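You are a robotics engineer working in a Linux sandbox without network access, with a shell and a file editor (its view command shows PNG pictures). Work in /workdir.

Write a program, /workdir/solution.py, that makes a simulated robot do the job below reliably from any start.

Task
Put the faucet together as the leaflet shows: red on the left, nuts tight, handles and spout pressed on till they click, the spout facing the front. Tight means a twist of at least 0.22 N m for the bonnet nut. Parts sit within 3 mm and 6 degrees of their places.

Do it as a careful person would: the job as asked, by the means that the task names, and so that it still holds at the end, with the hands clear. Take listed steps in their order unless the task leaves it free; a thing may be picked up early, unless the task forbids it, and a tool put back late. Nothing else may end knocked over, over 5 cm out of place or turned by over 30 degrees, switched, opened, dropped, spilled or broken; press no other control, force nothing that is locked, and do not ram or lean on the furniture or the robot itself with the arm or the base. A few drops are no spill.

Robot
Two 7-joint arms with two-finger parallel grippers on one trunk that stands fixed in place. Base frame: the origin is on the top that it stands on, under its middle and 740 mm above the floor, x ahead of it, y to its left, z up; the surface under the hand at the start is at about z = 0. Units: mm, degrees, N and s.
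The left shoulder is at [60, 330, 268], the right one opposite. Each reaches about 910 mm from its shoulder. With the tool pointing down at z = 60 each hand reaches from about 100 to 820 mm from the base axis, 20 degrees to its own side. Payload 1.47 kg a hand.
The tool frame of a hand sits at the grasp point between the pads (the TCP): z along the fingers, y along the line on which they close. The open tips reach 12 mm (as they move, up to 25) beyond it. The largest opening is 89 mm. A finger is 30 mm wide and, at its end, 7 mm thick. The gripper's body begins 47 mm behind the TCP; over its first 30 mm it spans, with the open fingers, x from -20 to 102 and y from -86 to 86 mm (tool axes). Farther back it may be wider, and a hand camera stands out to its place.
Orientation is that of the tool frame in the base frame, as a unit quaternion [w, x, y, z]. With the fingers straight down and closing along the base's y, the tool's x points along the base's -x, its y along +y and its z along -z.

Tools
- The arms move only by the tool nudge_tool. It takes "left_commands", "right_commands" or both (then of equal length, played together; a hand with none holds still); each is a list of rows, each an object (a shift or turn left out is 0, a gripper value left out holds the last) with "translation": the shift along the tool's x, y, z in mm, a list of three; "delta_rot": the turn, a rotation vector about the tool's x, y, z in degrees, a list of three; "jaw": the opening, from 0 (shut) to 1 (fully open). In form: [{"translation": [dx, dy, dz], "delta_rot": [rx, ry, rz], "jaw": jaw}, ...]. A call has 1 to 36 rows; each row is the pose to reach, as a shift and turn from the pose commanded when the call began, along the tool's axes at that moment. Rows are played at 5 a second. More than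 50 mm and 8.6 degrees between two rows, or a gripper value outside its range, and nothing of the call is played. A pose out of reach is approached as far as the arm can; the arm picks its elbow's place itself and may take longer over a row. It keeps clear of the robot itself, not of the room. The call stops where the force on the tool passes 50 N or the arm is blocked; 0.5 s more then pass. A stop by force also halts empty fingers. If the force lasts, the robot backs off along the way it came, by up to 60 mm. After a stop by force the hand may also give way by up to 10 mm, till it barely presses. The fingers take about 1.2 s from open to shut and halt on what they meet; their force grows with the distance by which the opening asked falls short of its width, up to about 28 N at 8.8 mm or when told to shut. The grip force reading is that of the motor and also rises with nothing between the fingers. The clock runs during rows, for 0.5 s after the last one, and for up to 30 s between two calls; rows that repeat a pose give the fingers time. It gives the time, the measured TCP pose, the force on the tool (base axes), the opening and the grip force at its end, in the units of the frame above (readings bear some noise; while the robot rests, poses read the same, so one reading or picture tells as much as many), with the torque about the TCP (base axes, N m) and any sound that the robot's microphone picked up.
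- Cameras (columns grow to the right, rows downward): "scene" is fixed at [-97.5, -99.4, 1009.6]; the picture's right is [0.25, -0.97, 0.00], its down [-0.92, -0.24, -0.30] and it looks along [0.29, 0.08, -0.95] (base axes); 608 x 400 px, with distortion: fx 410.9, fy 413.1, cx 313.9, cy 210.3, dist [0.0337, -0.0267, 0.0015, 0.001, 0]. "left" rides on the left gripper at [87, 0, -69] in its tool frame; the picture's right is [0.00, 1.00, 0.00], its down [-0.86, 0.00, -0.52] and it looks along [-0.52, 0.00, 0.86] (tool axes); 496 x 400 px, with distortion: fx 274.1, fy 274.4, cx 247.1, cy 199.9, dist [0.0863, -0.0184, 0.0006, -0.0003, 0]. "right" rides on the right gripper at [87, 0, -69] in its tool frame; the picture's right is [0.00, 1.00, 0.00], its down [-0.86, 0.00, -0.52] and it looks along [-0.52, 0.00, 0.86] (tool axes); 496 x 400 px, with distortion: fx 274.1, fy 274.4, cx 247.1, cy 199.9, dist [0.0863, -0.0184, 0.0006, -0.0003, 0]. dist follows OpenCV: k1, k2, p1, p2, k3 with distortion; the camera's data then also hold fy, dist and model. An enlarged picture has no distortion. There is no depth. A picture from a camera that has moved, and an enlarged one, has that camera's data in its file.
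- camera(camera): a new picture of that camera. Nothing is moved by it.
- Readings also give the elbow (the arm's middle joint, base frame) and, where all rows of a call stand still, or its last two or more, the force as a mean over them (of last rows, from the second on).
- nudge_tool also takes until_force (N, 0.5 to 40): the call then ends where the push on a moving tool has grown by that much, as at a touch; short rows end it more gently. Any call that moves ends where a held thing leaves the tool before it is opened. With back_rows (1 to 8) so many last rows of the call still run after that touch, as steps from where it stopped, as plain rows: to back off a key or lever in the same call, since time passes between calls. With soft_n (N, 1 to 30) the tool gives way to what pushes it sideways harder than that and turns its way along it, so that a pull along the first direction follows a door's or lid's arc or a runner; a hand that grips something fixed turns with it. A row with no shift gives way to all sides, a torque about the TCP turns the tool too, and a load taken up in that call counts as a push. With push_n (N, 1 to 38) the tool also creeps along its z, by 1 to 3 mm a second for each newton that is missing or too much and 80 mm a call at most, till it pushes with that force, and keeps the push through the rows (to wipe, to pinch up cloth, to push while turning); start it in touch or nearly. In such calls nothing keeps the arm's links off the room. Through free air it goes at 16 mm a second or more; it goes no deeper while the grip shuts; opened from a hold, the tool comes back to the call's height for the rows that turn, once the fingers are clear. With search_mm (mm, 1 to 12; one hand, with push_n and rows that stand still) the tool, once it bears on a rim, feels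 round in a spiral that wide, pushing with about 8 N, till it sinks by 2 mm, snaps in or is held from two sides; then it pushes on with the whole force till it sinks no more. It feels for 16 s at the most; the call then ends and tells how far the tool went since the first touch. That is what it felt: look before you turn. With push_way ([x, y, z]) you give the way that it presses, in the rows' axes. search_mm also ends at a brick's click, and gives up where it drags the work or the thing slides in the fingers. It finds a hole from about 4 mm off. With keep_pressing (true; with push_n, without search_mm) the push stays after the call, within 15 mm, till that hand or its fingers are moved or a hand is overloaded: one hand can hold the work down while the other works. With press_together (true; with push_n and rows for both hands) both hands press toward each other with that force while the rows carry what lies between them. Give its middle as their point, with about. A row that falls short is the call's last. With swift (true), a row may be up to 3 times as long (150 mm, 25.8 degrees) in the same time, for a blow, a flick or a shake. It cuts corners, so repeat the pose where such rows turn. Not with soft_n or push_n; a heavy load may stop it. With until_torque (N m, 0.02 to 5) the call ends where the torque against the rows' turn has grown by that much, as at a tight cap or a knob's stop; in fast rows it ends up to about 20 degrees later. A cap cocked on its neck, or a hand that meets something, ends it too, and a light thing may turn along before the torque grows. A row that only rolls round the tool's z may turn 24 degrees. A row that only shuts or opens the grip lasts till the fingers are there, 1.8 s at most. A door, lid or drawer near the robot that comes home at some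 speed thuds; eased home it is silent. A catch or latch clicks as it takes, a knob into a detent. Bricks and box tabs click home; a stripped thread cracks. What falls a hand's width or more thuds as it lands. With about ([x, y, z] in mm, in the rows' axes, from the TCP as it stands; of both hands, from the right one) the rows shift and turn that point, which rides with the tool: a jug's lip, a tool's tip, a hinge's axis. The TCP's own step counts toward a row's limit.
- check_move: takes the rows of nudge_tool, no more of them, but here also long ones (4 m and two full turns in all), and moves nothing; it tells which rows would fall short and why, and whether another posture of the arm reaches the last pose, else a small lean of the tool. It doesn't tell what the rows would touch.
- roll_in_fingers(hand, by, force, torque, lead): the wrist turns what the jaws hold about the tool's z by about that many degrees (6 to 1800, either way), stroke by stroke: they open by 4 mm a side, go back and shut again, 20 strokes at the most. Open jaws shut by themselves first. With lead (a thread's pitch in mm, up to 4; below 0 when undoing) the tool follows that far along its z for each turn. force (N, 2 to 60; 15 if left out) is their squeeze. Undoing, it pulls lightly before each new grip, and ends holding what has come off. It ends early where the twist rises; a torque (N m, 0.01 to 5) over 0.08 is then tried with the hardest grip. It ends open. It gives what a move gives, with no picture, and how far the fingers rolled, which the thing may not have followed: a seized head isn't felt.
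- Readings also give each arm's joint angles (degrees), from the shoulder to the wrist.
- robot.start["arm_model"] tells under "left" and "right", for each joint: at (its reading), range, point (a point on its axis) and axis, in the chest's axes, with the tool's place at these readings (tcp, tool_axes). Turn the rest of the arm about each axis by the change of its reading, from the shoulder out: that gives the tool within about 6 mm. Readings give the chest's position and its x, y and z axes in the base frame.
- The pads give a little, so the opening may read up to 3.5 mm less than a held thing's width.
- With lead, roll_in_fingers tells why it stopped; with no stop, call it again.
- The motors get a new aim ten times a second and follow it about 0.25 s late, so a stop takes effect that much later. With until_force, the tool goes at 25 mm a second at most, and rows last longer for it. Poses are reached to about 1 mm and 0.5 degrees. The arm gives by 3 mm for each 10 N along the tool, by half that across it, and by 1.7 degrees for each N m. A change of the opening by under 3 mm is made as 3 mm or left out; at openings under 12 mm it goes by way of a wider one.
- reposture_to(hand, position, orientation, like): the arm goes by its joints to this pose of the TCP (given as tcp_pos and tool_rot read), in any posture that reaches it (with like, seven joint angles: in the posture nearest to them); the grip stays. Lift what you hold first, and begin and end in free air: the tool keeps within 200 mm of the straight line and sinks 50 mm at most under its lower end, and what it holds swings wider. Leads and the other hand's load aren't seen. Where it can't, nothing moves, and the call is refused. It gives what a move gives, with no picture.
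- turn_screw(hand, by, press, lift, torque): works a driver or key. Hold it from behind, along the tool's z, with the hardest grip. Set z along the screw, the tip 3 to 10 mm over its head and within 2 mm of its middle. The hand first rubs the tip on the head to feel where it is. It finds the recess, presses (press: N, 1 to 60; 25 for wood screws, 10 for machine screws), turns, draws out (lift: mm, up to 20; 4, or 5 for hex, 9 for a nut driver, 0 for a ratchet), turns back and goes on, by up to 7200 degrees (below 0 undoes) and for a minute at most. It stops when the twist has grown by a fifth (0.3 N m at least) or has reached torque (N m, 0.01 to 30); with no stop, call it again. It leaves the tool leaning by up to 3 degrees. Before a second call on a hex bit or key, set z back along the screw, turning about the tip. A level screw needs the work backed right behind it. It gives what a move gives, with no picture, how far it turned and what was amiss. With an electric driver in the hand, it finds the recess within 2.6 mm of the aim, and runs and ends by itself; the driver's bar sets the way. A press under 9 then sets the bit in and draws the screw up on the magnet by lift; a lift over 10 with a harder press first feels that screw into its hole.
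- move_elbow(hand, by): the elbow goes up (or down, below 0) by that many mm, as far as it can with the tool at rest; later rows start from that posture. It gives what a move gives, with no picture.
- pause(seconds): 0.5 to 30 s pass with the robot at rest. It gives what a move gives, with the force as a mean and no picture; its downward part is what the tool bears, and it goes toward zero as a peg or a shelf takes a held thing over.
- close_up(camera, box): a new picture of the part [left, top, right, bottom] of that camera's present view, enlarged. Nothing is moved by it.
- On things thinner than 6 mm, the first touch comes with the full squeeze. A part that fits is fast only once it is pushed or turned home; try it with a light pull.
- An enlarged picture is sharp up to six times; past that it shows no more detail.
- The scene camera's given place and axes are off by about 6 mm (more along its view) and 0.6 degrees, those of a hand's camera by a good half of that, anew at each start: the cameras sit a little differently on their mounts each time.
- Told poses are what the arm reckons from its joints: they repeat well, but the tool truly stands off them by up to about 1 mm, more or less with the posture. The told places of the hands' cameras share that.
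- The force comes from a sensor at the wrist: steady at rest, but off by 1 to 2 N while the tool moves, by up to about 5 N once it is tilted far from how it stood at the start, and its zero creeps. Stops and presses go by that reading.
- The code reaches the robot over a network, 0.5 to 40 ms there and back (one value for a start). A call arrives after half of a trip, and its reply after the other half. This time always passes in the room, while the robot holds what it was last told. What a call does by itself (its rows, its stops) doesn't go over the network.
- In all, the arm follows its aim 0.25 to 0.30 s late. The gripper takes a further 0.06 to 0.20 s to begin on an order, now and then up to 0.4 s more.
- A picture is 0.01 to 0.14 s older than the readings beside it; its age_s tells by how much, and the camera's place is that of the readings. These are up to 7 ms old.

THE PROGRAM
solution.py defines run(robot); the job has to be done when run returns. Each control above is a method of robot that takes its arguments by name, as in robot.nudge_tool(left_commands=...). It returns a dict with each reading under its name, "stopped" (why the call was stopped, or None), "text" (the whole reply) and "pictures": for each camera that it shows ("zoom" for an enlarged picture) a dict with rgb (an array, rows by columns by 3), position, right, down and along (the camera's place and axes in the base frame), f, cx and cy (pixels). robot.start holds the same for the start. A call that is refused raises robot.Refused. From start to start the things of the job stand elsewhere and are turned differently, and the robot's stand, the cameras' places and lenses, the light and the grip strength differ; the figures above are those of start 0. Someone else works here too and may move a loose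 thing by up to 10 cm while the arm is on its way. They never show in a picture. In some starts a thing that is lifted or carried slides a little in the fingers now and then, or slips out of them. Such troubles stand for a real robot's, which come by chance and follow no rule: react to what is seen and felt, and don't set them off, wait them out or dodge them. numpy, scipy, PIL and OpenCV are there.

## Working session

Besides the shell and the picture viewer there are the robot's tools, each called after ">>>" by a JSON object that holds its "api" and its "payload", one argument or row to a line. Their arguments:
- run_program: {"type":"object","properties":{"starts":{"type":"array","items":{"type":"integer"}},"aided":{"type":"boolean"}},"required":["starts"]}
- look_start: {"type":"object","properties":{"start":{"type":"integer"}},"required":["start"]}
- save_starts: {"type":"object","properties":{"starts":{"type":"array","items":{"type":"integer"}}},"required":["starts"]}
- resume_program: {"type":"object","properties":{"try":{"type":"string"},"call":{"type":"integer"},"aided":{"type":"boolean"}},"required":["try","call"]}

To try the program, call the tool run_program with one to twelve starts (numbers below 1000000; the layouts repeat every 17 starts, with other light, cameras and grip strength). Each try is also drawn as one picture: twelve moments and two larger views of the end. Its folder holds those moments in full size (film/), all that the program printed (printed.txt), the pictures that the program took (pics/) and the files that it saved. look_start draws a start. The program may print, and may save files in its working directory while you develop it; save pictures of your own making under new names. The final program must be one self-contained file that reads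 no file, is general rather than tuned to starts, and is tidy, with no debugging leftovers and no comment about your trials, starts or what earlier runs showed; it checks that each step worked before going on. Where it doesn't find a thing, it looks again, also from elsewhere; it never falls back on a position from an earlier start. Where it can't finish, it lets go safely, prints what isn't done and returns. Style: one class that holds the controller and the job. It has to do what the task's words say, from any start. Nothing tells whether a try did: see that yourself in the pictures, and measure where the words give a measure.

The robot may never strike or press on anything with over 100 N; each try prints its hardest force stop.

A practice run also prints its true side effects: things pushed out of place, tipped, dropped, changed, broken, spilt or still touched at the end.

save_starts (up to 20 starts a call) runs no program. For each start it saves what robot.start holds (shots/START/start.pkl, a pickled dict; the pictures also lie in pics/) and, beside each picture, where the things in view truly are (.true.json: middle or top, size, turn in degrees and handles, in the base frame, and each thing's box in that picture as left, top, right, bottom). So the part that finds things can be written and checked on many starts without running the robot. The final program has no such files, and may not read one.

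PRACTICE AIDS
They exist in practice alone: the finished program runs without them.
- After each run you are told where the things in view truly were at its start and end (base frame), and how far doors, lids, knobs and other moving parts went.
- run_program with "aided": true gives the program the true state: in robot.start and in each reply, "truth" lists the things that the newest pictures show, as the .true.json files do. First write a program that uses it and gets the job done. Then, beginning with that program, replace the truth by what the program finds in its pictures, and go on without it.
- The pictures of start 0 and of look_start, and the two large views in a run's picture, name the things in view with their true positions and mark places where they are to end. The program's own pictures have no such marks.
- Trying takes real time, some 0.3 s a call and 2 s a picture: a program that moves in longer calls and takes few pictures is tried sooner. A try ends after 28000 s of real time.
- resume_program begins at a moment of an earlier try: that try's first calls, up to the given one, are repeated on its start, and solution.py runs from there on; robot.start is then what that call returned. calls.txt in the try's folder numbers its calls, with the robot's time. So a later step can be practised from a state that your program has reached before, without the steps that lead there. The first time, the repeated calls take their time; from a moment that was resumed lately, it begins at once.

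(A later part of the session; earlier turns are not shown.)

```bash
cd /workdir && cat src/a_head.py src/b_move.py
```

```text
"""Puts the faucet together in the order of its leaflet.

Every thing is a small model of cones and boxes. The same model serves to find
the thing in the hand cameras' pictures, to choose a grasp and to keep clear of
it. Poses are 4 x 4 matrices in the base frame; units are mm, degrees and N.
"""
from contextlib import suppress
from itertools import islice, product
from types import SimpleNamespace as Record

import cv2
import numpy as np
from numpy.linalg import inv, norm
from scipy.optimize import least_squares
from scipy.spatial.transform import Rotation


# ---------------------------------------------------------------- geometry

def shift(x=0.0, y=0.0, z=0.0):
    pose = np.eye(4)
    pose[:3, 3] = x, y, z
    return pose


def turn(x=0.0, y=0.0, z=0.0):
    """The pose that turns by this rotation vector."""
    pose = np.eye(4)
    pose[:3, :3] = cv2.Rodrigues(np.radians([x, y, z]))[0]
    return pose


def about(frame, move):
    """The same move, made in the axes of a frame and about its origin."""
    return frame @ move @ inv(frame)


def turn_of(pose):
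    return Rotation.from_matrix(pose[:3, :3]).as_rotvec(degrees=True)


def place_of(pose):
    return pose[:3, 3]


def carry(pose, points):
    return np.asarray(points, float) @ pose[:3, :3].T + pose[:3, 3]


def unit(vectors):
    return vectors / np.maximum(norm(vectors, axis=-1, keepdims=True), 1e-9)


def wrap(angle, period=360.0):
    return (angle + period / 2) % period - period / 2


def bearing(vector):
    return np.degrees(np.arctan2(vector[1], vector[0]))


def angle_between(a, b):
    return np.degrees(np.arctan2(norm(np.cross(a, b)), np.dot(a, b)))


def upright(pose):
    return angle_between(UP, pose[:3, 2]) < 12


def lean_of(tool):
    return np.degrees(np.arccos(np.clip(-tool[..., 2, 2], -1, 1)))


def span(low, high, step):
    """Evenly spread values from low to high, at most a step apart."""
    return np.linspace(low, high, int(np.ceil(abs(high - low) / step - 1e-9)) + 1)


def grid(xs=(0,), ys=(0,), zs=(0,)):
    return np.stack(np.meshgrid(xs, ys, zs), -1).reshape(-1, 3).astype(float)


def square(half, step):
    return grid(span(-half, half, step), span(-half, half, step))


def circle(radius, z, x=0.0, y=0.0, step=1.5):
    """Points on a level circle, and its tangents there."""
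    angles = np.linspace(0, 2 * np.pi, max(8, int(2 * np.pi * radius / step)), endpoint=False)
    cos, sin = np.cos(angles), np.sin(angles)
    return np.c_[x + radius * cos, y + radius * sin, z + 0 * cos], np.c_[-sin, cos, 0 * cos]


def stroke(*corners, step=8.0):
    """Points on the straight lines through these corners, and their directions."""
    corners = np.array(corners, float)
    pieces = [(a + span(0, 1, step / norm(b - a))[1:-1, None] * (b - a), unit(b - a))
              for a, b in zip(corners, corners[1:])]
    return np.vstack([p for p, _ in pieces]), np.vstack([0 * p + way for p, way in pieces])


def rectangle(x, y, z):
    return stroke((x, y, z), (-x, y, z), (-x, -y, z), (x, -y, z), (x, y, z))


def lathe(*steps, frame=np.eye(4)):
    """Cones along a frame's z, from steps of (from z, to z, from radius, to radius, colour)."""
    return [(carry(frame, (0, 0, z0)), carry(frame, (0, 0, z1)), r0, r1, colour)
            for z0, z1, r0, r1, colour in steps]


def box(xs, ys, zs, frame=np.eye(4)):
    ends = np.array([xs, ys, zs], float)
    return frame @ shift(*ends.mean(1)), abs(ends[:, 1] - ends[:, 0]) / 2


def box_skin(pose, half, step):
    points = grid(*(span(-h, h, step) for h in half))
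    return carry(pose, points[(abs(points) > half - 1e-6).any(1)])


def make_shape(cones=(), boxes=(), edges=(), marks=(), snug=0, slack=2.8, rights=0, **facts):
    """A model: its solids, its crisp edges, and marks (colour, points) beside those of its cones."""
    marks, pieces, spine = list(marks), [box_skin(*each, 25) for each in boxes], [np.zeros((0, 7))]
    for a, b, r0, r1, colour in cones:
        axis, length = unit(b - a), norm(b - a)
        side = unit(np.cross(axis, (0.36, 0.48, 0.8)))
        ring = circle(1, 0, step=0.5)[0] @ np.array([side, np.cross(axis, side), axis])
        pieces.append(np.vstack([a + t * (b - a) + (r0 + t * (r1 - r0)) * ring for t in span(0, 1, 10 / length)]))
        if colour:
            marks += [(colour, a + t * (b - a) + (r0 + t * (r1 - r0)) * ring) for t in (0.3, 0.7)]
        if abs(r1 - r0) < 0.1 * length:
            spine += [np.r_[a + t * (b - a), axis, r0 + t * (r1 - r0)]
                      for t in span(0, 1, 1.5 / length)[1:-1]]
    edges = list(edges) or [(np.zeros((0, 3)), np.zeros((0, 3)))]
    skin = np.vstack(pieces)
    middle = (skin.min(0) + skin.max(0)) / 2
    return Record(
        cones=np.array([np.r_[a, unit(b - a), norm(b - a), r0, r1] for a, b, r0, r1, _ in cones]),
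        boxes=[(inv(pose), half) for pose, half in boxes], spine=np.vstack(spine), skin=skin, pieces=pieces,
        edge_points=np.vstack([p for p, _ in edges]), edge_ways=np.vstack([w for _, w in edges]),
        marks={c: np.vstack([p for colour, p in marks if colour == c]) for c, _ in marks},
        middle=middle, radius=norm(skin - middle, axis=1).max(), snug=snug, slack=slack, rights=rights, **facts)


def distance(shape, pose, points):
    """How far points lie outside a model at this pose; below 0 inside it."""
    points = carry(inv(pose), points)
    nearest = np.full(points.shape[:-1], np.inf)
    if len(shape.cones):
        start, axis = shape.cones[:, :3], shape.cones[:, 3:6]
        length, r0, r1 = shape.cones[:, 6:].T
        along = points @ axis.T - (start * axis).sum(1)
        squared = (points ** 2).sum(-1)[..., None] - 2 * points @ start.T + (start ** 2).sum(1)
        out = np.sqrt(np.maximum(squared - along ** 2, 0)) - r0 - (r1 - r0) * np.clip(along / length, 0, 1)
        past = np.maximum(-along, along - length)
        nearest = np.where((out > 0) & (past > 0), np.hypot(out, past), np.maximum(out, past)).min(-1)
    for into, half in shape.boxes:
        over = abs(carry(into, points)) - half
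        nearest = np.minimum(nearest, norm(np.maximum(over, 0), axis=-1) + np.minimum(over.max(-1), 0))
    return nearest


# ---------------------------------------------------------------- the robot

HANDS = ("left", "right")
SIDE = {"left": 1, "right": -1}
UP = np.array([0.0, 0.0, 1.0])
DOWN = turn(y=180)
CAMERA_IN_TOOL = np.array([87.0, 0.0, -69.0])
FULL_OPENING = 89.0


def tip_reach(opening):
    """How far the finger tips stand beyond the TCP: they swing on links."""
    return np.sqrt(54.7 ** 2 - (opening / 2 - 9.5) ** 2) - 29.9


def finger_boxes(opening):
    face, tip = opening / 2, tip_reach(opening)
    pieces = [(15, 0, 7, 0, 40), (8, 7, 13.5, 7, 45), (14, 0, 17, 40, 54),
              (8, 17, 31, 44, 68), (8, 31, min(49, 86 - face), 56, 82)]
    return [box((-x, x), (side * (face + y0), side * (face + y1)), (tip - z1, tip - z0))
            for x, y0, y1, z0, z1 in pieces for side in (1, -1)]


HAND_BODY = np.vstack([box_skin(*each, 13) for each in (
    box((-23, 23), (-53, 53), (-130, -47)), box((-40, 40), (-53, 53), (-305, -130)),
    box((-58, -30), (-30, 30), (-124, -80)), box((72, 113), (-16, 16), (-103, -64)),
    box((30, 85), (-8, 8), (-130, -88)))])
PALM = box((-23, 23), (-53, 53), (-130, -47))
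STANDS = make_shape(
    [cone for y in (330, -330) for cone in lathe(
        (0, 20, 67, 67, None), (20, 190, 50, 50, None), (190, 560, 85, 85, None), frame=shift(60, y))]
    + lathe((0, 130, 58, 58, None), (130, 900, 30, 30, None)),
    [box((0, 80), (-30, 30), (50, 130))] + [box((-40, 20), (y - 25, y + 25), (20, 90)) for y in (330, -330)])

# Where a hand looks at the bench: x, y toward its own side, lean of the tool.
STATIONS = [(400, 0, 18), (400, 280, 18), (190, 180, 0), (330, 540, 10), (520, 330, 30), (110, 520, 0)]
# Views of the faucet body for a camera's calibration: yaw, shift along the tool's x and y, height.
CALIBRATION_VIEWS = [(-50, 0, 60, 330), (-110, 0, 0, 195), (-20, 30, -40, 195), (20, -30, 40, 195),
                     (110, 0, 0, 195), (50, 0, -60, 330)]
LENS_DOUBT = np.array([4, 4, 4, 0.6, 0.6, 0.6, 0.015])
# How far a fit may shift and turn a thing that stands, that leans in a hole, and that has fallen.
STANDING, LEANING, FALLEN = np.array([[5, 5, 0, 0, 0, 5], [0.2, 0.2, 0.1, 3, 3, 6], [5, 5, 3, 6, 6, 6]])


# ---------------------------------------------------------------- the things
# A part's frame is at its foot, z up as it is to be fitted. Facts of a part:
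#   period   it looks the same after this turn; 0 for a round part
#   hole     (radius, z) of a spot that is dark while it stands free
#   mirror   points that show the ceiling while it is upright
#   key      (colour, z) of the piece by which it is noticed when it has fallen
#   rests    the tilts at which it may then lie; side: its tilt when it lies on its side
#   rights   let go at this tilt, it settles on its foot
#   grip     (x, z of the finger tips, width) of the upright grasp
#   holds    (frame, width) of the places by which a fallen one is taken; the pads close along y
#   entry    its foot starts this far over its seat when it is put on
#   snug     from this far over its seat it has to be pushed
#   slack    from this far over its seat it may be let go

def across(frames, width, step=15):
    """Holds from all round on a piece that runs along the z of these frames."""
    return [(frame @ turn(z=roll), width) for frame in frames for roll in range(0, 360, step)]


def end_to_end(length):
    return [(shift(z=length / 2) @ turn(x=angle), length) for angle in (-90, 90)]


def cartridge_shape(colour):
    return make_shape(
        lathe((0, 1.4, 7.8, 9.05, None), (1.4, 24, 9.05, 9.05, None), (24, 26.7, 11.85, 11.85, colour),
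              (26.7, 40, 5.4, 5.4, colour), (40, 55.5, 5.05, 5.05, "brass"), (55.5, 56.7, 5, 4, None)),
        edges=[circle(9.2, 5.1), circle(9.2, 7.8), circle(11.9, 24), circle(11.85, 26.7, step=1),
               circle(4, 56.7, step=0.7)],
        marks=[(colour, circle(9, 26.7, step=3)[0]), ("brass", circle(2, 56.7)[0])],
        period=0, key=(colour, 28), rests=[0, 60, 83, 105], side=83, grip=(0, 29, 10.8), entry=23.5, snug=22.2,
        holds=across([shift(z=8), shift(z=14)], 18.1) + across([shift(z=38), shift(z=47)], 10.5) + end_to_end(56.7))


def handle_shape(colour):
    arms = [cone for yaw in (0, 90, 180, 270) for cone in lathe(
        (12, 19.5, 3.85, 3.85, "white"), (19.5, 22, 3.85, 5.4, "white"), (22, 26.1, 5.4, 5.4, "white"),
        (26.1, 27.8, 5.4, 2.5, None), frame=shift(z=24) @ turn(z=yaw) @ turn(y=90))]
    return make_shape(
        lathe((0, 16, 10.45, 10.45, None), (16, 29, 10.45, 12, None), (29, 31.1, 12, 10, None)) + arms,
        edges=[circle(10, 31.1, step=1), circle(12, 29.1), circle(10.45, 6.9), circle(5.5, 0)],
        marks=[(colour, circle(5, 31.3)[0]), (colour, circle(10.45, 5, step=3)[0])],
        period=90, key=("white", 24), rests=[0, 58, 174], side=90, grip=(0, 14, 55.6), entry=16,
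        holds=across([shift(z=24)], 55.6, 90) + across([shift(z=9)], 20.9)
        + [(turn(z=yaw) @ shift(x, 0, 24), 44) for yaw in range(45, 360, 90) for x in (-15, 0, 15)])


def spout_bend(angle):
    """The frame in the middle of the spout's tube at this angle along its bend."""
    return shift(41.5, 0, 106.5) @ turn(y=angle) @ shift(-41.5)


NUT = make_shape(
    lathe((0, 13, 17.1, 17.1, "brass"), (13, 14, 17.1, 16, None)),
    edges=[circle(6.1, 14, step=0.5), circle(16, 14, step=3), circle(17.1, 0.5, step=3), circle(13.2, 0)],
    marks=[("brass", circle(radius, z, step=4)[0]) for radius, z in ((9, 14), (14, 14), (14.5, 0))],
    period=0, hole=(3.5, 14), key=("brass", 8), rests=range(0, 181, 30), side=96, grip=(0, 3, 34), entry=36,
    rights=15, holds=across([shift(z=7)], 34) + end_to_end(14))
BELL = make_shape(
    lathe((0, 1.5, 24, 24, None), (1.5, 5, 24, 21.5, None), (5, 28, 21.5, 21, None),
          (28, 34, 21, 16.5, None), (34, 37, 16.5, 7, None)),
    edges=[circle(6.72, 37, step=0.5), circle(20.35, 29.5, step=3), circle(24.1, 0.2, step=5), circle(18.1, 0)],
    mirror=np.vstack([circle(11, 36, step=4)[0], circle(15, 34.6, step=4)[0]]),
    period=0, hole=(4, 37), key=("odd", 20), rests=[0, 96, 165, 180], side=96, grip=(0, 16, 41.6), entry=58,
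    rights=15, holds=across([shift(z=17)], 42) + across([shift(z=1), shift(z=8)], 48) + end_to_end(37))
COLLAR = make_shape(
    lathe((0, 1.5, 19.5, 19.5, None), (1.5, 4, 19.5, 17.5, None), (4, 23.7, 17.5, 17, None)),
    edges=[circle(14.1, 23.7), circle(17, 23.7), circle(19.5, 0.1, step=3), circle(14.1, 0, step=3)],
    period=0, hole=(10, 23.7), key=("odd", 12), rests=[0, 96, 180], side=96, grip=(0, 14.5, 34.4), entry=24,
    rights=15, holds=across([shift(z=14)], 34.6) + across([shift(z=4)], 39) + end_to_end(23.7))
STEM = lathe((0, 1.8, 6.8, 8, None), (1.8, 6.2, 8, 8, "brass"), (6.2, 14.2, 8, 8, None), (14.2, 23, 8, 8, "brass"),
             (23, 26, 17, 17, None), (26, 33.5, 17, 9, None), (33.5, 106.5, 8.8, 8.8, None))
STEM_EDGES = [circle(8.05, z, step=1) for z in (6.2, 8.2, 12.2, 14.2)] + [circle(17, 23), circle(17, 26), circle(9, 33.5)]
NOZZLE = spout_bend(168)
SPOUT = make_shape(
    STEM + [(place_of(spout_bend(a)), place_of(spout_bend(a + 12)), 8.8, 8.8, None) for a in range(0, 168, 12)]
    + lathe((-1.2, 13, 10.3, 10.3, None), frame=NOZZLE), stem=make_shape(STEM, edges=STEM_EDGES),
    edges=STEM_EDGES + [(carry(NOZZLE, points), ways @ NOZZLE[:3, :3].T)
                        for points, ways in (circle(10.3, -1.2, step=1), circle(10.3, 13, step=1))],
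    period=360, key=("brass", 11), rests=range(55, 110, 10), side=94, grip=(41.5, 130, 17.6), entry=24, slack=9,
    holds=across([shift(z=z) for z in (55, 75, 95)] + [spout_bend(angle) for angle in range(15, 166, 25)], 17.6))
ROD = make_shape(
    lathe((0, 104, 2.95, 2.95, None), (104, 116.3, 7, 7, None), (116.3, 119.2, 7, 4, "odd")),
    edges=[circle(r, z, step=0.5) for r, z in ((2.95, 0), (7, 104.2), (7, 116.3), (4, 119.2))],
    period=0, key=("white", 112), rests=range(58, 112, 10), side=88, grip=(0, 100, 14), entry=24, slack=9,
    holds=across([shift(z=111)], 14) + across([shift(z=z) for z in (25, 55, 85)], 6))

HOT, COLD, SOCKET, GUIDE = (0, 50.8), (0, -50.8), (-7, 0), (23, 0)
BORES = [(HOT, 9.5, 13), (COLD, 9.5, 13), (SOCKET, 8.65, 13.4), (GUIDE, 3.7, 7)]
DOTS = {"red": (-40.7, 50.8, 30), "blue": (-40.7, -50.8, 30)}
BODY = make_shape(
    [cone for at, _, outer in BORES for cone in lathe((44, 66, outer, outer, None), frame=shift(*at))],
    [box((-49, 49), (-109, 109), (0, 30)), box((-31, 31), (-81, 81), (30, 44)), box((-12, 12), (-130, 130), (0, 6))],
    edges=[circle(bore, 66, *at, step=1) for at, bore, _ in BORES]
    + [circle(6, z, x, y, step=1) for x, y, z in DOTS.values()],
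    marks=[("brass", circle(11.3, 68, *at, step=5)[0]) for at in (HOT, COLD, SOCKET)]
    + [(colour, circle(3, z, x, y)[0]) for colour, (x, y, z) in DOTS.items()],
    sets_off=("red", "blue", "brass"))

SPOUT_IN_BLOCK, ROD_IN_BLOCK = shift(40, 35, 5) @ turn(z=-90), shift(-70, -30, 6)
< truncated lines 308-336 >
    ("lift rod", ROD, shift(*GUIDE, 44)),
]
PITCH, THREAD = 1.5, 5.0  # the bonnet nut's way down: for each turn, and in all
TIGHT = 0.32  # N m, well over the least twist that the task asks for
PROBES = np.vstack([circle(radius, 0, step=1.4)[0] for radius in (1, 2, 3)])


class FaucetJob:
    """The controller and the job. A step that fails raises RuntimeError and is tried anew."""

    def __init__(self, robot):
        self.robot = robot
        self.state = dict(robot.start)
        self.hand = None
        self.held = None
        self.unloaded = np.zeros(3)
        self.aim = {hand: self.tool(hand) for hand in HANDS}
        self.lens = {hand: np.zeros(7) for hand in HANDS}
        self.mount = {hand: inv(self.aim[hand]) @ self.told_pose(robot.start["pictures"][hand])
                      for hand in HANDS}
        self.body_seen_by = {}
        self.hand_skins = {}
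        self.stands = Record(name="robot", shape=STANDS, pose=np.eye(4))
        self.body = Record(name="faucet body", shape=BODY, pose=None)
        self.leaflet = Record(name="leaflet", shape=LEAFLET, pose=None)
        self.block = Record(name="drilled block", shape=BLOCK, pose=None)
        self.wall = Record(name="wall", shape=WALL, pose=None)
        self.bench = np.zeros((2, 3))
        self.parts = [Record(name=name, shape=shape, seat=seat, stand=None, pose=None, near=np.array([350, 0, 0]),
                             tried=[], placed=False, turned=0, clicked=False, done=False)
                      for name, shape, seat in STEPS]
        self.spout, self.rod = self.parts[-2:]
        self.spout.stand, self.rod.stand = SPOUT_IN_BLOCK, ROD_IN_BLOCK

    def things(self, but=()):
        """Everything whose place is known and that is not in the hand."""
        left_out = list(but) + ([self.held.part] if self.held else [])
        return [thing for thing in [self.stands, self.wall, self.body, self.leaflet, self.block] + self.parts
                if thing.pose is not None and not any(thing is other for other in left_out)]

    def screens(self, part):
        """The things that may hide a part from a camera."""
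        return self.things(but=[part, self.stands, self.wall])

    # ------------------------------------------------------------ the arms

    def tool(self, hand=None):
        hand = hand or self.hand
        w, x, y, z = self.state[hand + "_tool_rot"]
        pose = shift(*self.state[hand + "_tcp_pos"])
        pose[:3, :3] = Rotation.from_quat([x, y, z, w]).as_matrix()
        return pose

    def opening(self):
        return self.state[self.hand + "_opening"]

    def force(self):
        return np.array(self.state[self.hand + "_force"])

    def chain(self, hand, angles):
        """The tool's pose and the joints' points and axes at these joint angles."""
        model, chest = self.robot.start["arm_model"][hand], self.robot.start["chest position"]
        pose, points, axes = shift(*chest), [], []
        for point, axis, angle in zip(model["point"], np.array(model["axis"]), angles - model["at"]):
            points.append(carry(pose, point))
            axes.append(pose[:3, :3] @ axis)
            joint = turn(*axis * angle)
            joint[:3, 3] = point - carry(joint, point)
            pose = pose @ joint
        tool = shift(*model["tcp"])
        tool[:3, :3] = np.transpose(model["tool_axes"])
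        return pose @ tool, np.array(points), np.array(axes)

    def shoulder(self, hand):
        return np.add(self.robot.start["arm_model"][hand]["point"][0], self.robot.start["chest position"])

    def from_other_arm(self, hand, point):
        return norm((point - self.shoulder(hand) * (1, -1, 1))[:2])

    def from_trunk(self, point):
        """The level direction from the nearer shoulder to a point."""
        return unit((point - self.shoulder("left" if point[1] > 0 else "right")) * (1, 1, 0))

    def polar(self, hand, pose):
        """A tool pose as bearing and distance from the shoulder, height, lean (two values) and yaw."""
        out, along = place_of(pose) - self.shoulder(hand), pose[:3, 2]
        lean = unit(np.cross(-UP, along)) * angle_between(-UP, along)
        yaw = bearing((turn(*-lean) @ pose @ DOWN)[:3, 0])
        return np.array([bearing(out), norm(out[:2]), pose[2, 3], lean[0], lean[1], yaw])

    def from_polar(self, hand, values):
        angle, out, z, lean_x, lean_y, yaw = values
        x, y, _ = self.shoulder(hand) + carry(turn(z=angle), (out, 0, 0))
        return shift(x, y, z) @ turn(lean_x, lean_y) @ turn(z=yaw) @ DOWN

    def posture(self, hand, pose):
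        """Joint angles for a pose with the elbow up, the joints' points, and what is left to go."""
        angle, *_, yaw = self.polar(hand, pose)
        angles = np.array([-SIDE[hand] * angle, 0, 0, 110, 0, 70, wrap(SIDE[hand] * (yaw - angle) + 180)])
        for _ in range(25):
            tool, points, axes = self.chain(hand, angles)
            miss = np.r_[place_of(pose) - place_of(tool), 5 * turn_of(pose @ inv(tool))]
            if norm(miss) < 0.5:
                break
            rates = np.c_[np.radians(np.cross(axes, place_of(tool) - points)), 5 * axes]
            rates[2] = 0
            change = rates @ np.linalg.solve(rates.T @ rates + 0.05 * np.eye(6), miss)
            angles = angles + change * min(1, 25 / abs(change).max())
        angles[6] = wrap(angles[6])
        return angles, points, norm(miss)

    def reaches(self, hand, pose):
        """Whether the arm takes this pose with room in its joints and its wrist clear of things."""
        if self.from_other_arm(hand, carry(pose, -250 * UP)) < 205:
            return False
        angles, points, miss = self.posture(hand, pose)
        if miss > 1 or not (38 < angles[3] < 176 and abs(angles[4]) < 110 and 12 < angles[5] < 165
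                            and abs(angles[1]) < 105 and abs(angles[6]) < 160):
            return False
        return self.clearance(points[5:], self.things(but=[self.stands]), 90) >= 90

    def hand_skin(self, opening):
        """Points on the fingers at this opening."""
        key = round(opening)
        if key not in self.hand_skins:
            self.hand_skins[key] = np.vstack([box_skin(*each, 6) for each in finger_boxes(key)])
        return self.hand_skins[key]

    @staticmethod
    def clearance(points, things, most=30.0):
        """The least distance from points to things, as far as it is under a limit."""
        for thing in things:
            middle = carry(thing.pose, thing.shape.middle)
            near = points[norm(points - middle, axis=1) < thing.shape.radius + max(most, 0)]
            if len(near):
                most = min(most, distance(thing.shape, thing.pose, near).min())
        return most

    def room(self, pose, opening, things):
        """The room round the hand at this pose. Its body needs more than the fingers do."""
        fingers, body = carry(pose, self.hand_skin(opening)), carry(pose, HAND_BODY)
        if fingers[:, 2].min() < 1.2 or body[:, 2].min() < 8:
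            return -1.0
        return min(self.clearance(fingers, things), self.clearance(body, things, 35) - 5)

    def play(self, poses, opening=None, **options):
        """Takes the working hand through these poses. Tells the last reply."""
        hand = self.hand
        while poses:
            back = inv(self.aim[hand])
            count = next((k for k, pose in enumerate(poses[:36]) if norm(turn_of(back @ pose)) > 170), 36)
            batch, poses = poses[:count], poses[count:]
            rows = self.rows(batch)
            if opening is not None:
                rows[0]["jaw"] = min(opening / FULL_OPENING, 1.0)
            reply = self.robot.nudge_tool(**{hand + "_commands": rows}, **options)
            self.state.update(reply)
            reply["short"] = bool(reply["stopped"]) or "out of reach" in reply["text"]
            if "as far along as the tool got" in reply["text"]:
                way = unit(place_of(batch[-1] - self.aim[hand]))
                self.aim[hand] = shift(*way * (way @ place_of(self.tool() - self.aim[hand]))) @ self.aim[hand]
                break
            if reply["short"]:
                self.aim[hand] = self.tool()
                break
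            self.aim[hand] = batch[-1]
        return reply

    def rows(self, poses):
        """Poses as rows of a call. Their turns count on past half a turn."""
        rows, last = [], np.zeros(3)
        for pose in poses:
            step = inv(self.aim[self.hand]) @ pose
            spin = turn_of(step)
            last = spin if norm(spin - last) < 180 else spin - 360 * unit(spin)
            rows.append({"translation": place_of(step).tolist(), "delta_rot": last.tolist()})
        return rows

    @staticmethod
    def straight(start, goal, step):
        way, spin = place_of(goal) - place_of(start), turn_of(inv(start) @ goal)
        count = int(max(1, np.ceil(norm(way) / step), np.ceil(norm(spin) / 8)))
        return [shift(*way * t) @ start @ turn(*spin * t) for t in np.linspace(0, 1, count + 1)[1:]]

    def line(self, goal, step=20.0, **options):
        return self.play(self.straight(self.aim[self.hand], goal, step), **options)

    def glide(self, poses, **options):
        """A move through free air. Where the tool comes to rest tells what the arm is aiming at."""
        reply = self.play(poses + poses[-1:], **options)
        if reply["short"]:
            raise RuntimeError("a move ended early: " + (reply["stopped"] or "out of reach"))
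        off = inv(self.aim[self.hand]) @ self.tool()
        share = 1.0 if norm(place_of(off)) > 1.8 or norm(turn_of(off)) > 0.9 else 0.35
        self.aim[self.hand] = self.aim[self.hand] @ shift(*share * place_of(off)) @ turn(*share * turn_of(off))

    def go(self, goal, step=20.0, **options):
        self.glide(self.straight(self.aim[self.hand], goal, step), **options)

    def jaws(self, opening):
        rows = [{"jaw": min(opening / FULL_OPENING, 1.0)}]
        self.state.update(self.robot.nudge_tool(**{self.hand + "_commands": rows}))

    def routes(self, start, goal, opening, load=None, twist=None):
        """Lists of poses up, round the shoulder and down, clear of all things: direct, or with the arm drawn in.

        The wrist turns the way that keeps it inside its range. A load is points in the tool's frame.
        """
        hand, others = self.hand, self.things(but=[self.stands])
        a, b = self.polar(hand, start), self.polar(hand, goal)
        twist_a, twist_b = (self.posture(hand, pose)[0][6] for pose in (start, goal))
        twist = self.state[hand + "_joint angles"][6] if twist is None else twist
        spin = SIDE[hand] * (twist_b - twist - wrap(twist_a - twist)) + b[0] - a[0]
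        b[5] = a[5] + spin + wrap(b[5] - a[5] - spin)
        points = np.vstack([self.hand_skin(opening)[::3], HAND_BODY] + ([] if load is None else [load]))
        ends = min(self.clearance(carry(pose, points), [self.stands]) for pose in (start, goal))

        def leg(first, last):
            change = abs(last - first)
            length = np.hypot(np.radians(change[0]) * max(first[1], last[1]), norm(change[1:3]))
            rows = max(length / (40 if load is None else 25), (norm(change[3:5]) + change[5]) / 8, 1)
            return [self.from_polar(hand, first + t * (last - first)) for t in span(0, 1, 1 / rows)]

        def clear(pose):
            moved = carry(pose, points)
            return (moved[:, 2].min() > 70 and self.clearance(moved, others, 18) >= 18
                    and self.clearance(moved, [self.stands]) >= min(ends - 8, 8))

        def arm_clear(pose):
            angles, joints, miss = self.posture(hand, pose)
            return miss < 1 and angles[3] > 30 and self.clearance(joints[5:], others, 80) >= 80

        for radius in (None, 480, 360):
            for height in np.arange(min(a[2], b[2]), 460, 20):
                corners = [np.r_[end[:2], max(end[2], height), end[3:]] for end in (a, b)]
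                if radius:
                    corners[1:1] = [np.r_[SIDE[hand] * max(SIDE[hand] * angle, -50), radius, z, 0, 0, yaw]
                                    for angle, _, z, _, _, yaw in corners]
                over = [pose for pair in zip(corners, corners[1:]) for pose in leg(*pair)]
                if all(map(clear, over)) and all(map(arm_clear, over[::2])):
                    yield self.straight(start, over[0], 30) + over[1:] + self.straight(over[-1], goal, 30)
                    break

    def allowed(self, poses):
        """Whether the robot itself finds these poses in reach and clear of its own links."""
        some = poses[::-1][::len(poses) // 36 + 1][::-1]
        return "every row is in reach" in self.robot.check_move(**{self.hand + "_commands": self.rows(some)})["text"]

    def way_to(self, goal, opening=0.0):
        """A route from here that the robot allows; else None."""
        load = carry(self.held.pose, self.held.part.shape.skin) if self.held else None
        routes = self.routes(self.aim[self.hand], goal, max(self.opening(), opening), load)
        return next(filter(self.allowed, routes), None)

    def gets_to(self, goal, opening=None):
        """Travels to a pose if there is a way to it. Tells if there was."""
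        poses = self.way_to(goal, opening or 0)
        if poses:
            self.glide(poses, opening=opening)
            self.raise_elbow()
        return bool(poses)

    def travel(self, goal, opening=None):
        if not self.gets_to(goal, opening):
            raise RuntimeError("there is no clear way for the hand")

    def raise_elbow(self):
        """Long moves let the elbow drift to a side, where the shoulder runs out of range: brings it back on top."""
        hand, tool = self.hand, self.aim[self.hand]
        if abs(self.state[hand + "_joint angles"][2]) < 28:
            return
        if self.held is None and self.clearance(carry(tool, np.vstack([HAND_BODY, 25 * UP])), self.things(), 70) >= 70 \
                and tool[2, 3] > 190:
            orientation = np.roll(Rotation.from_matrix(tool[:3, :3]).as_quat(), 1).tolist()
            with suppress(self.robot.Refused):
                self.state.update(self.robot.reposture_to(hand=hand, position=place_of(tool).tolist(),
                                                          orientation=orientation,
                                                          like=self.posture(hand, tool)[0].tolist()))
                return
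        self.state.update(self.robot.move_elbow(hand=hand, by=150))

    def park(self):
        side = SIDE[self.hand]
        self.travel(self.from_polar(self.hand, (75 * side, 440, 340, 0, 0, 180 + 45 * side)), FULL_OPENING)

    def use(self, hand):
        """Makes this the working hand; the other one gets out of its way."""
        if self.hand not in (hand, None):
            self.park()
        self.hand = hand
        self.body.pose = self.body_seen_by.get(hand, self.body.pose)
```

```bash
cd /workdir && sed -n 300,345p src/a_head.py; cat src/c_see.py
```

```text
    [box((-49, 49), (-109, 109), (0, 30)), box((-31, 31), (-81, 81), (30, 44)), box((-12, 12), (-130, 130), (0, 6))],
    edges=[circle(bore, 66, *at, step=1) for at, bore, _ in BORES]
    + [circle(6, z, x, y, step=1) for x, y, z in DOTS.values()],
    marks=[("brass", circle(11.3, 68, *at, step=5)[0]) for at in (HOT, COLD, SOCKET)]
    + [(colour, circle(3, z, x, y)[0]) for colour, (x, y, z) in DOTS.items()],
    sets_off=("red", "blue", "brass"))

SPOUT_IN_BLOCK, ROD_IN_BLOCK = shift(40, 35, 5) @ turn(z=-90), shift(-70, -30, 6)
SPARE_HOLES = [(5, -30), (75, -30)]
BLOCK = make_shape(
    boxes=[box((-100, 100), (-60, 60), (0, 28))],
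    edges=[rectangle(100, 60, 28), circle(8, 28, *SPOUT_IN_BLOCK[:2, 3]), circle(3.5, 28, *ROD_IN_BLOCK[:2, 3], step=1)]
    + [circle(9.5, 28, *at, step=3) for at in SPARE_HOLES],
    marks=[("wood", rectangle(94, 54, 28)[0])] + [("dark", circle(4, 28, *at)[0]) for at in SPARE_HOLES],
    sets_off=("red", "blue", "brass", "white"))

SHEET = turn(y=-57)
SHEET_RIM = [(180, 210, 0), (0, 210, 0), (0, -210, 0), (180, -210, 0)]
LEAFLET = make_shape(
    boxes=[box((0, 320), (-212, 212), (-150, 0), frame=SHEET)],
    marks=[(colour, carry(SHEET, stroke(*[(x + by, y - by * np.sign(y), 1) for x, y, _ in SHEET_RIM])[0]))
           for colour, by in (("white", 4), ("white", 12), ("white", 50), ("mat", -4), ("mat", -12))])

WALL = make_shape(boxes=[box((0, 25), (-1000, 1000), (0, 900))])

# The leaflet's steps: name, model, seat on the faucet body.
STEPS = [
    ("hot cartridge", cartridge_shape("red"), shift(*HOT, 44.5)),
    ("cold cartridge", cartridge_shape("blue"), shift(*COLD, 44.5)),
    ("hot bonnet nut", NUT, shift(*HOT, 66)),
    ("cold bonnet nut", NUT, shift(*COLD, 66)),
    ("hot trim bell", BELL, shift(*HOT, 44)),
    ("cold trim bell", BELL, shift(*COLD, 44)),
    ("spout collar", COLLAR, shift(*SOCKET, 44)),
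    ("hot handle", handle_shape("red"), shift(*HOT, 86)),
    ("cold handle", handle_shape("blue"), shift(*COLD, 86)),
    ("spout", SPOUT, shift(*SOCKET, 46) @ turn(z=180)),
    ("lift rod", ROD, shift(*GUIDE, 44)),
]
PITCH, THREAD = 1.5, 5.0  # the bonnet nut's way down: for each turn, and in all
TIGHT = 0.32  # N m, well over the least twist that the task asks for
PROBES = np.vstack([circle(radius, 0, step=1.4)[0] for radius in (1, 2, 3)])


class FaucetJob:
    """The controller and the job. A step that fails raises RuntimeError and is tried anew."""

    # ------------------------------------------------------------ pictures

    @staticmethod
    def told_pose(picture):
        pose = shift(*picture["position"])
        axes = np.transpose([picture["right"], picture["down"], picture["along"]])
        pose[:3, :3] = Rotation.from_matrix(axes).as_matrix()
        return pose

    def shoot(self, points=None, margin=0.0):
        """An undistorted picture from the working hand: of these points, or of all that it sees."""
        hand, first = self.hand, self.robot.start["pictures"][self.hand]
        size = np.array(first["rgb"].shape[1::-1], float)
        middle, half = size / 2, size / 2
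        if points is not None:
            whole = Record(hand=hand, pose=self.tool() @ self.mount[hand], f=first["f"],
                           centre=np.array([first["cx"], first["cy"]]))
            pixels, depth = self.project(whole, np.reshape(points, (-1, 3)))
            reach = np.ptp(pixels, axis=0) / 2 + margin * first["f"] / depth.mean()
            half = size * np.clip((reach / size).max(), 1 / 12, 1 / 2)
            middle = np.clip((pixels.min(0) + pixels.max(0)) / 2, half, size - half)
        corners = [int(round(value)) for value in np.r_[middle - half, middle + half]]
        picture = self.robot.close_up(camera=hand, box=corners)["pictures"]["zoom"]
        return Record(hand=hand, pose=self.told_pose(picture), f=picture["f"],
                      centre=np.array([picture["cx"], picture["cy"]]), rgb=np.asarray(picture["rgb"], np.uint8),
                      tool=self.tool(), opening=self.opening(), layers={})

    def eye(self, shot):
        """Where the camera truly was, by its calibration."""
        lens = self.lens[shot.hand]
        return shot.pose @ shift(*lens[:3]) @ turn(*lens[3:6])

    def project(self, shot, points):
        local = carry(inv(self.eye(shot)), points)
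        depth = np.maximum(local[..., 2], 1.0)
        return local[..., :2] / depth[..., None] * shot.f * (1 + self.lens[shot.hand][6]) + shot.centre, depth

    def point_at(self, shot, pixels, z):
        """Where the rays through pixels meet a height."""
        flat = (np.asarray(pixels, float) - shot.centre) / (shot.f * (1 + self.lens[shot.hand][6]))
        eye = self.eye(shot)
        rays = np.concatenate([flat, np.ones_like(flat[..., :1])], -1) @ eye[:3, :3].T
        return place_of(eye) + rays * (z - eye[2, 3]) / np.minimum(rays[..., 2:], -1e-3)

    def layer(self, shot, name):
        """A picture made from a shot: a colour's mask, or by a number the grain at that blur."""
        if name not in shot.layers:
            if isinstance(name, str):
                shot.layers.update(self.colours(shot.rgb))
            else:
                shot.layers[name] = self.grain(shot.rgb, name)
        return shot.layers[name]

    @staticmethod
    def colours(rgb):
        """Masks of the colours that matter. The green mat tells the picture's cast and brightness."""
        smooth = cv2.GaussianBlur(rgb.astype(np.float32), (0, 0), 0.7)
        greenest = smooth[smooth[..., 1] > 1.05 * smooth[..., ::2].max(2) + 2]
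        cast = np.sqrt(greenest[:, 2].mean() / greenest[:, 0].mean() / 1.05) if len(greenest) > 10000 else 1
        red, green, _ = cv2.split(even := smooth * np.float32([cast, 1, 1 / cast]) / 255)
        hue, strength, light = cv2.split(cv2.cvtColor(even, cv2.COLOR_RGB2HSV))
        green = (hue > 90) & (hue < 180) & ((strength > 0.14) | (green - red > 0.04))
        level = np.median(light[green]) if green.mean() > 0.05 else 0.4
        dark = light < 0.45 * level
        yellow = (hue > 22) & (hue < 68)
        masks = {"red": ((hue < 12) | (hue > 335)) & (strength > np.interp(light, (0.2, 0.8), (0.4, 0.15))),
                 "blue": (hue > 205) & (hue < 245) & (strength > np.interp(light, (0.2, 0.8), (0.4, 0.2))),
                 "brass": yellow & (hue > 33) & (strength > np.interp(light, (0.45, 0.95), (0.55, 0.3))),
                 "wood": yellow & (strength > 0.12) & (strength < 0.5) & (light > level),
                 "white": (strength < np.where(yellow, 0.14, 0.22)) & (light > 0.9 * level) & ~green}
        masks = {name: mask & (light > 0.1) for name, mask in masks.items()}
        masks.update(mat=green & ~dark, odd=~green | dark, plain=~green & (strength < 0.4), dark=light < 0.7 * level)
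        return {"smooth": smooth, **{name: mask.astype(np.float32) for name, mask in masks.items()}}

    @staticmethod
    def grain(rgb, blur):
        """Which way the edges run at each pixel, as the cosine and sine of twice their normal's angle."""
        smooth = cv2.GaussianBlur(np.sqrt(rgb.astype(np.float32) + 8), (0, 0), blur)
        dx, dy = (cv2.Sobel(smooth, -1, *way, scale=blur / 8) for way in ((1, 0), (0, 1)))
        xx, yy, xy = ((a * b).sum(2) for a, b in ((dx, dx), (dy, dy), (dx, dy)))
        return np.dstack([xx - yy, 2 * xy]) / (xx + yy + 0.05)[..., None]

    @staticmethod
    def sample(picture, pixels):
        """A picture's values at rows of pixels; 0 outside it."""
        return cv2.remap(picture, np.clip(pixels, -9, 9999).astype(np.float32), None, cv2.INTER_LINEAR)

    # ------------------------------------------------------------ models in pictures

    def in_sight(self, shot, shape, pose, points, screens):
        """Which points of a model are hidden neither by itself, by other things nor by the fingers."""
        if not hasattr(shot, "fingers"):
            shot.fingers = Record(shape=make_shape(boxes=finger_boxes(shot.opening)[:6] + [PALM]), pose=shot.tool)
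        points = carry(pose, points)
        rays = place_of(self.eye(shot)) - points
        steps = np.minimum(np.geomspace(3, 220, 32) - 2.3, norm(rays, axis=1)[:, None])
        trail = points[:, None] + unit(rays)[:, None] * steps[..., None]
        hidden = np.zeros(trail.shape[:2], bool)
        for thing, skin in [(Record(shape=shape, pose=pose), -0.25), (shot.fingers, 0.5)] + [(s, -0.25) for s in screens]:
            near = norm(trail - carry(thing.pose, thing.shape.middle), axis=2) < thing.shape.radius
            hidden[near] |= distance(thing.shape, thing.pose, trail[near]) < skin
        return ~hidden.any(1)

    def outline(self, shot, shape, pose, screens):
        """The model's points that lie on an edge in this shot, and the edges' normals in the picture."""
        middle, axis, radius = shape.spine[:, :3], shape.spine[:, 3:6], shape.spine[:, 6:]
        across = np.cross(axis, carry(inv(pose), place_of(self.eye(shot))) - middle)
        lean = np.minimum(radius / np.maximum(norm(across, axis=1, keepdims=True), 1e-6), 1)
        side, front = unit(across) * np.sqrt(1 - lean ** 2), np.cross(unit(across), axis) * lean
        points = np.vstack([shape.edge_points, middle + radius * (front + side), middle + radius * (front - side)])
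        ways = np.vstack([shape.edge_ways, axis, axis])
        pixels, depth = self.project(shot, carry(pose, points))
        runs = self.project(shot, carry(pose, points + 0.1 * ways))[0] - pixels
        keep = self.in_sight(shot, shape, pose, points, screens) & (norm(runs, axis=1) * depth > 0.025 * shot.f)
        return points[keep], unit(runs[keep])[:, ::-1] * (1, -1)

    def likeness(self, shot, shape, pose, offsets, blur, screens=(), open_hole=False):
        """How well the model agrees with a shot in edges and colours, from 0 to 1, at each offset.

        An offset is a shift, or a shift and a small turn about the model's middle.
        """
        def values(name, points):
            moved = carry(pose, points) + offsets[:, None, :3]
            if offsets.shape[1] > 3:
                moved += np.cross(np.radians(offsets[:, None, 3:]), (points - shape.middle) @ pose[:3, :3].T)
            return self.sample(self.layer(shot, name), self.project(shot, moved)[0])

        scores, shares = [], []
        points, normals = self.outline(shot, shape, pose, screens)
        if len(points):
            scale = shot.f / self.project(shot, carry(pose, shape.middle))[1]
            doubled = np.c_[normals[:, 0] ** 2 - normals[:, 1] ** 2, 2 * normals[:, 0] * normals[:, 1]]
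            found = values(max(1, int(round(blur * scale))), points)
            scores.append((found * doubled).sum((1, 2)) / max(len(points), 20))
        marks = dict(shape.marks)
        if open_hole and hasattr(shape, "hole"):
            marks["dark"] = circle(*shape.hole, step=3)[0]
        if upright(pose) and hasattr(shape, "mirror"):
            marks["plain"] = shape.mirror
        for colour, points in marks.items():
            points = points[self.in_sight(shot, shape, pose, points, screens)]
            if len(points) > 3:
                shares.append(values(colour, points).mean(1))
        if shares:
            scores.append((np.mean(shares, 0) + np.min(shares, 0)) / 2)
        if not scores:
            return np.zeros(len(offsets))
        return np.prod(np.maximum(scores, 0), 0) ** (1 / len(scores))

    def search(self, shots, shape, poses, offsets, blur, **options):
        """The best of these poses, each moved by each offset: (likeness, pose)."""
        best = (-1.0, None)
        for pose in poses:
            scores = np.mean([self.likeness(shot, shape, pose, offsets, blur, **options) for shot in shots], 0)
            if scores.max() > best[0]:
                best = (scores.max(), shift(*offsets[scores.argmax()]) @ pose)
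        return best

    def polish(self, shots, shape, pose, screens):
        """Climbs to the likeliest pose nearby with ever finer samples, past stray edges that would hold a fit."""
        dice, spread = np.random.default_rng(0), 9 * np.eye(6)
        for blur in (1.6, 1.3, 1.0, 0.8, 0.6, 0.5, 0.4):
            middle, skin = carry(pose, shape.middle), carry(pose, shape.skin)
            samples = dice.multivariate_normal(np.zeros(6), spread, 900)
            moves = samples * np.repeat([1, np.degrees(1.5 / shape.radius)], 3)
            scores = np.mean([self.likeness(shot, shape, pose, moves, blur, screens) for shot in shots], 0)
            heights = skin[:, 2] + moves[:, 2:3] + np.cross(np.radians(moves[:, None, 3:]), skin - middle)[..., 2]
            best = (scores + 0.02 * np.minimum(heights.min(1) + 1, 0)).argsort()[-40:]
            move = moves[best].mean(0)
            pose = shift(*middle + move[:3]) @ turn(*move[3:]) @ shift(*-middle) @ pose
            spread = samples[best].T @ samples[best] / len(best)
        return pose

    def match(self, shot, shape, pose, reach, screens):
        """Pairs the outline with the picture's edges within a reach: (points, pixels, normals)."""
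        points, normals = self.outline(shot, shape, pose, screens)
        pixels, depth = self.project(shot, carry(pose, points))
        if not len(points):
            return points, pixels, normals
        reach = max(2.0, np.ceil(reach * shot.f / depth.mean()))
        steps = span(-reach - 1, reach + 1, 0.5)
        across = self.sample(self.layer(shot, "smooth"), pixels[:, None] + steps[:, None] * normals[:, None])
        rise, steps = norm(across[:, 2:] - across[:, :-2], axis=2), steps[2:-2]
        before, here, after = rise[:, :-2], rise[:, 1:-1], rise[:, 2:]
        peaks = np.where((here >= before) & (here > after) & (here > 4), np.sqrt(here), 0)
        at = np.arange(len(points)), (peaks * np.exp(-0.7 * (steps / reach) ** 2)).argmax(1)
        offset = steps[at[1]] + 0.25 * (before - after)[at] / np.minimum((before - 2 * here + after)[at], -1e-3)
        inside = ((pixels > reach + 2) & (pixels < np.array(shot.rgb.shape[1::-1]) - reach - 3)).all(1)
        keep = inside & (peaks[at] > 0)
        return points[keep], (pixels + offset[:, None] * normals)[keep], normals[keep]

    def misfit(self, shots, pairs, pose, slack):
        """Distances in pixels between outline and edges, scaled so that stray ones count little."""
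        off = np.concatenate([((self.project(shot, carry(pose, points))[0] - pixels) * normals).sum(1)
                              for shot, (points, pixels, normals) in zip(shots, pairs)])
        return 0.7 * slack * np.sign(off) * np.sqrt(np.log1p((off / slack) ** 2))

    def fit(self, shots, shape, pose, doubt, frame=None, screens=(), reaches=(2.0, 1.0, 0.5)):
        """Fits the model's outline to the edges. Doubt: how far it may shift and turn in a frame."""
        frame = shift(*place_of(pose)) if frame is None else frame
        local = inv(frame) @ pose

        def moved(x):
            return frame @ shift(*(x * doubt)[:3]) @ turn(*(x * doubt)[3:]) @ local

        x = np.zeros(6)
        for reach in reaches:
            pairs = [self.match(shot, shape, moved(x), reach, screens) for shot in shots]
            x = least_squares(lambda x: np.r_[self.misfit(shots, pairs, moved(x), 1.2 * reach), x], x, max_nfev=12).x
        return moved(x)
```

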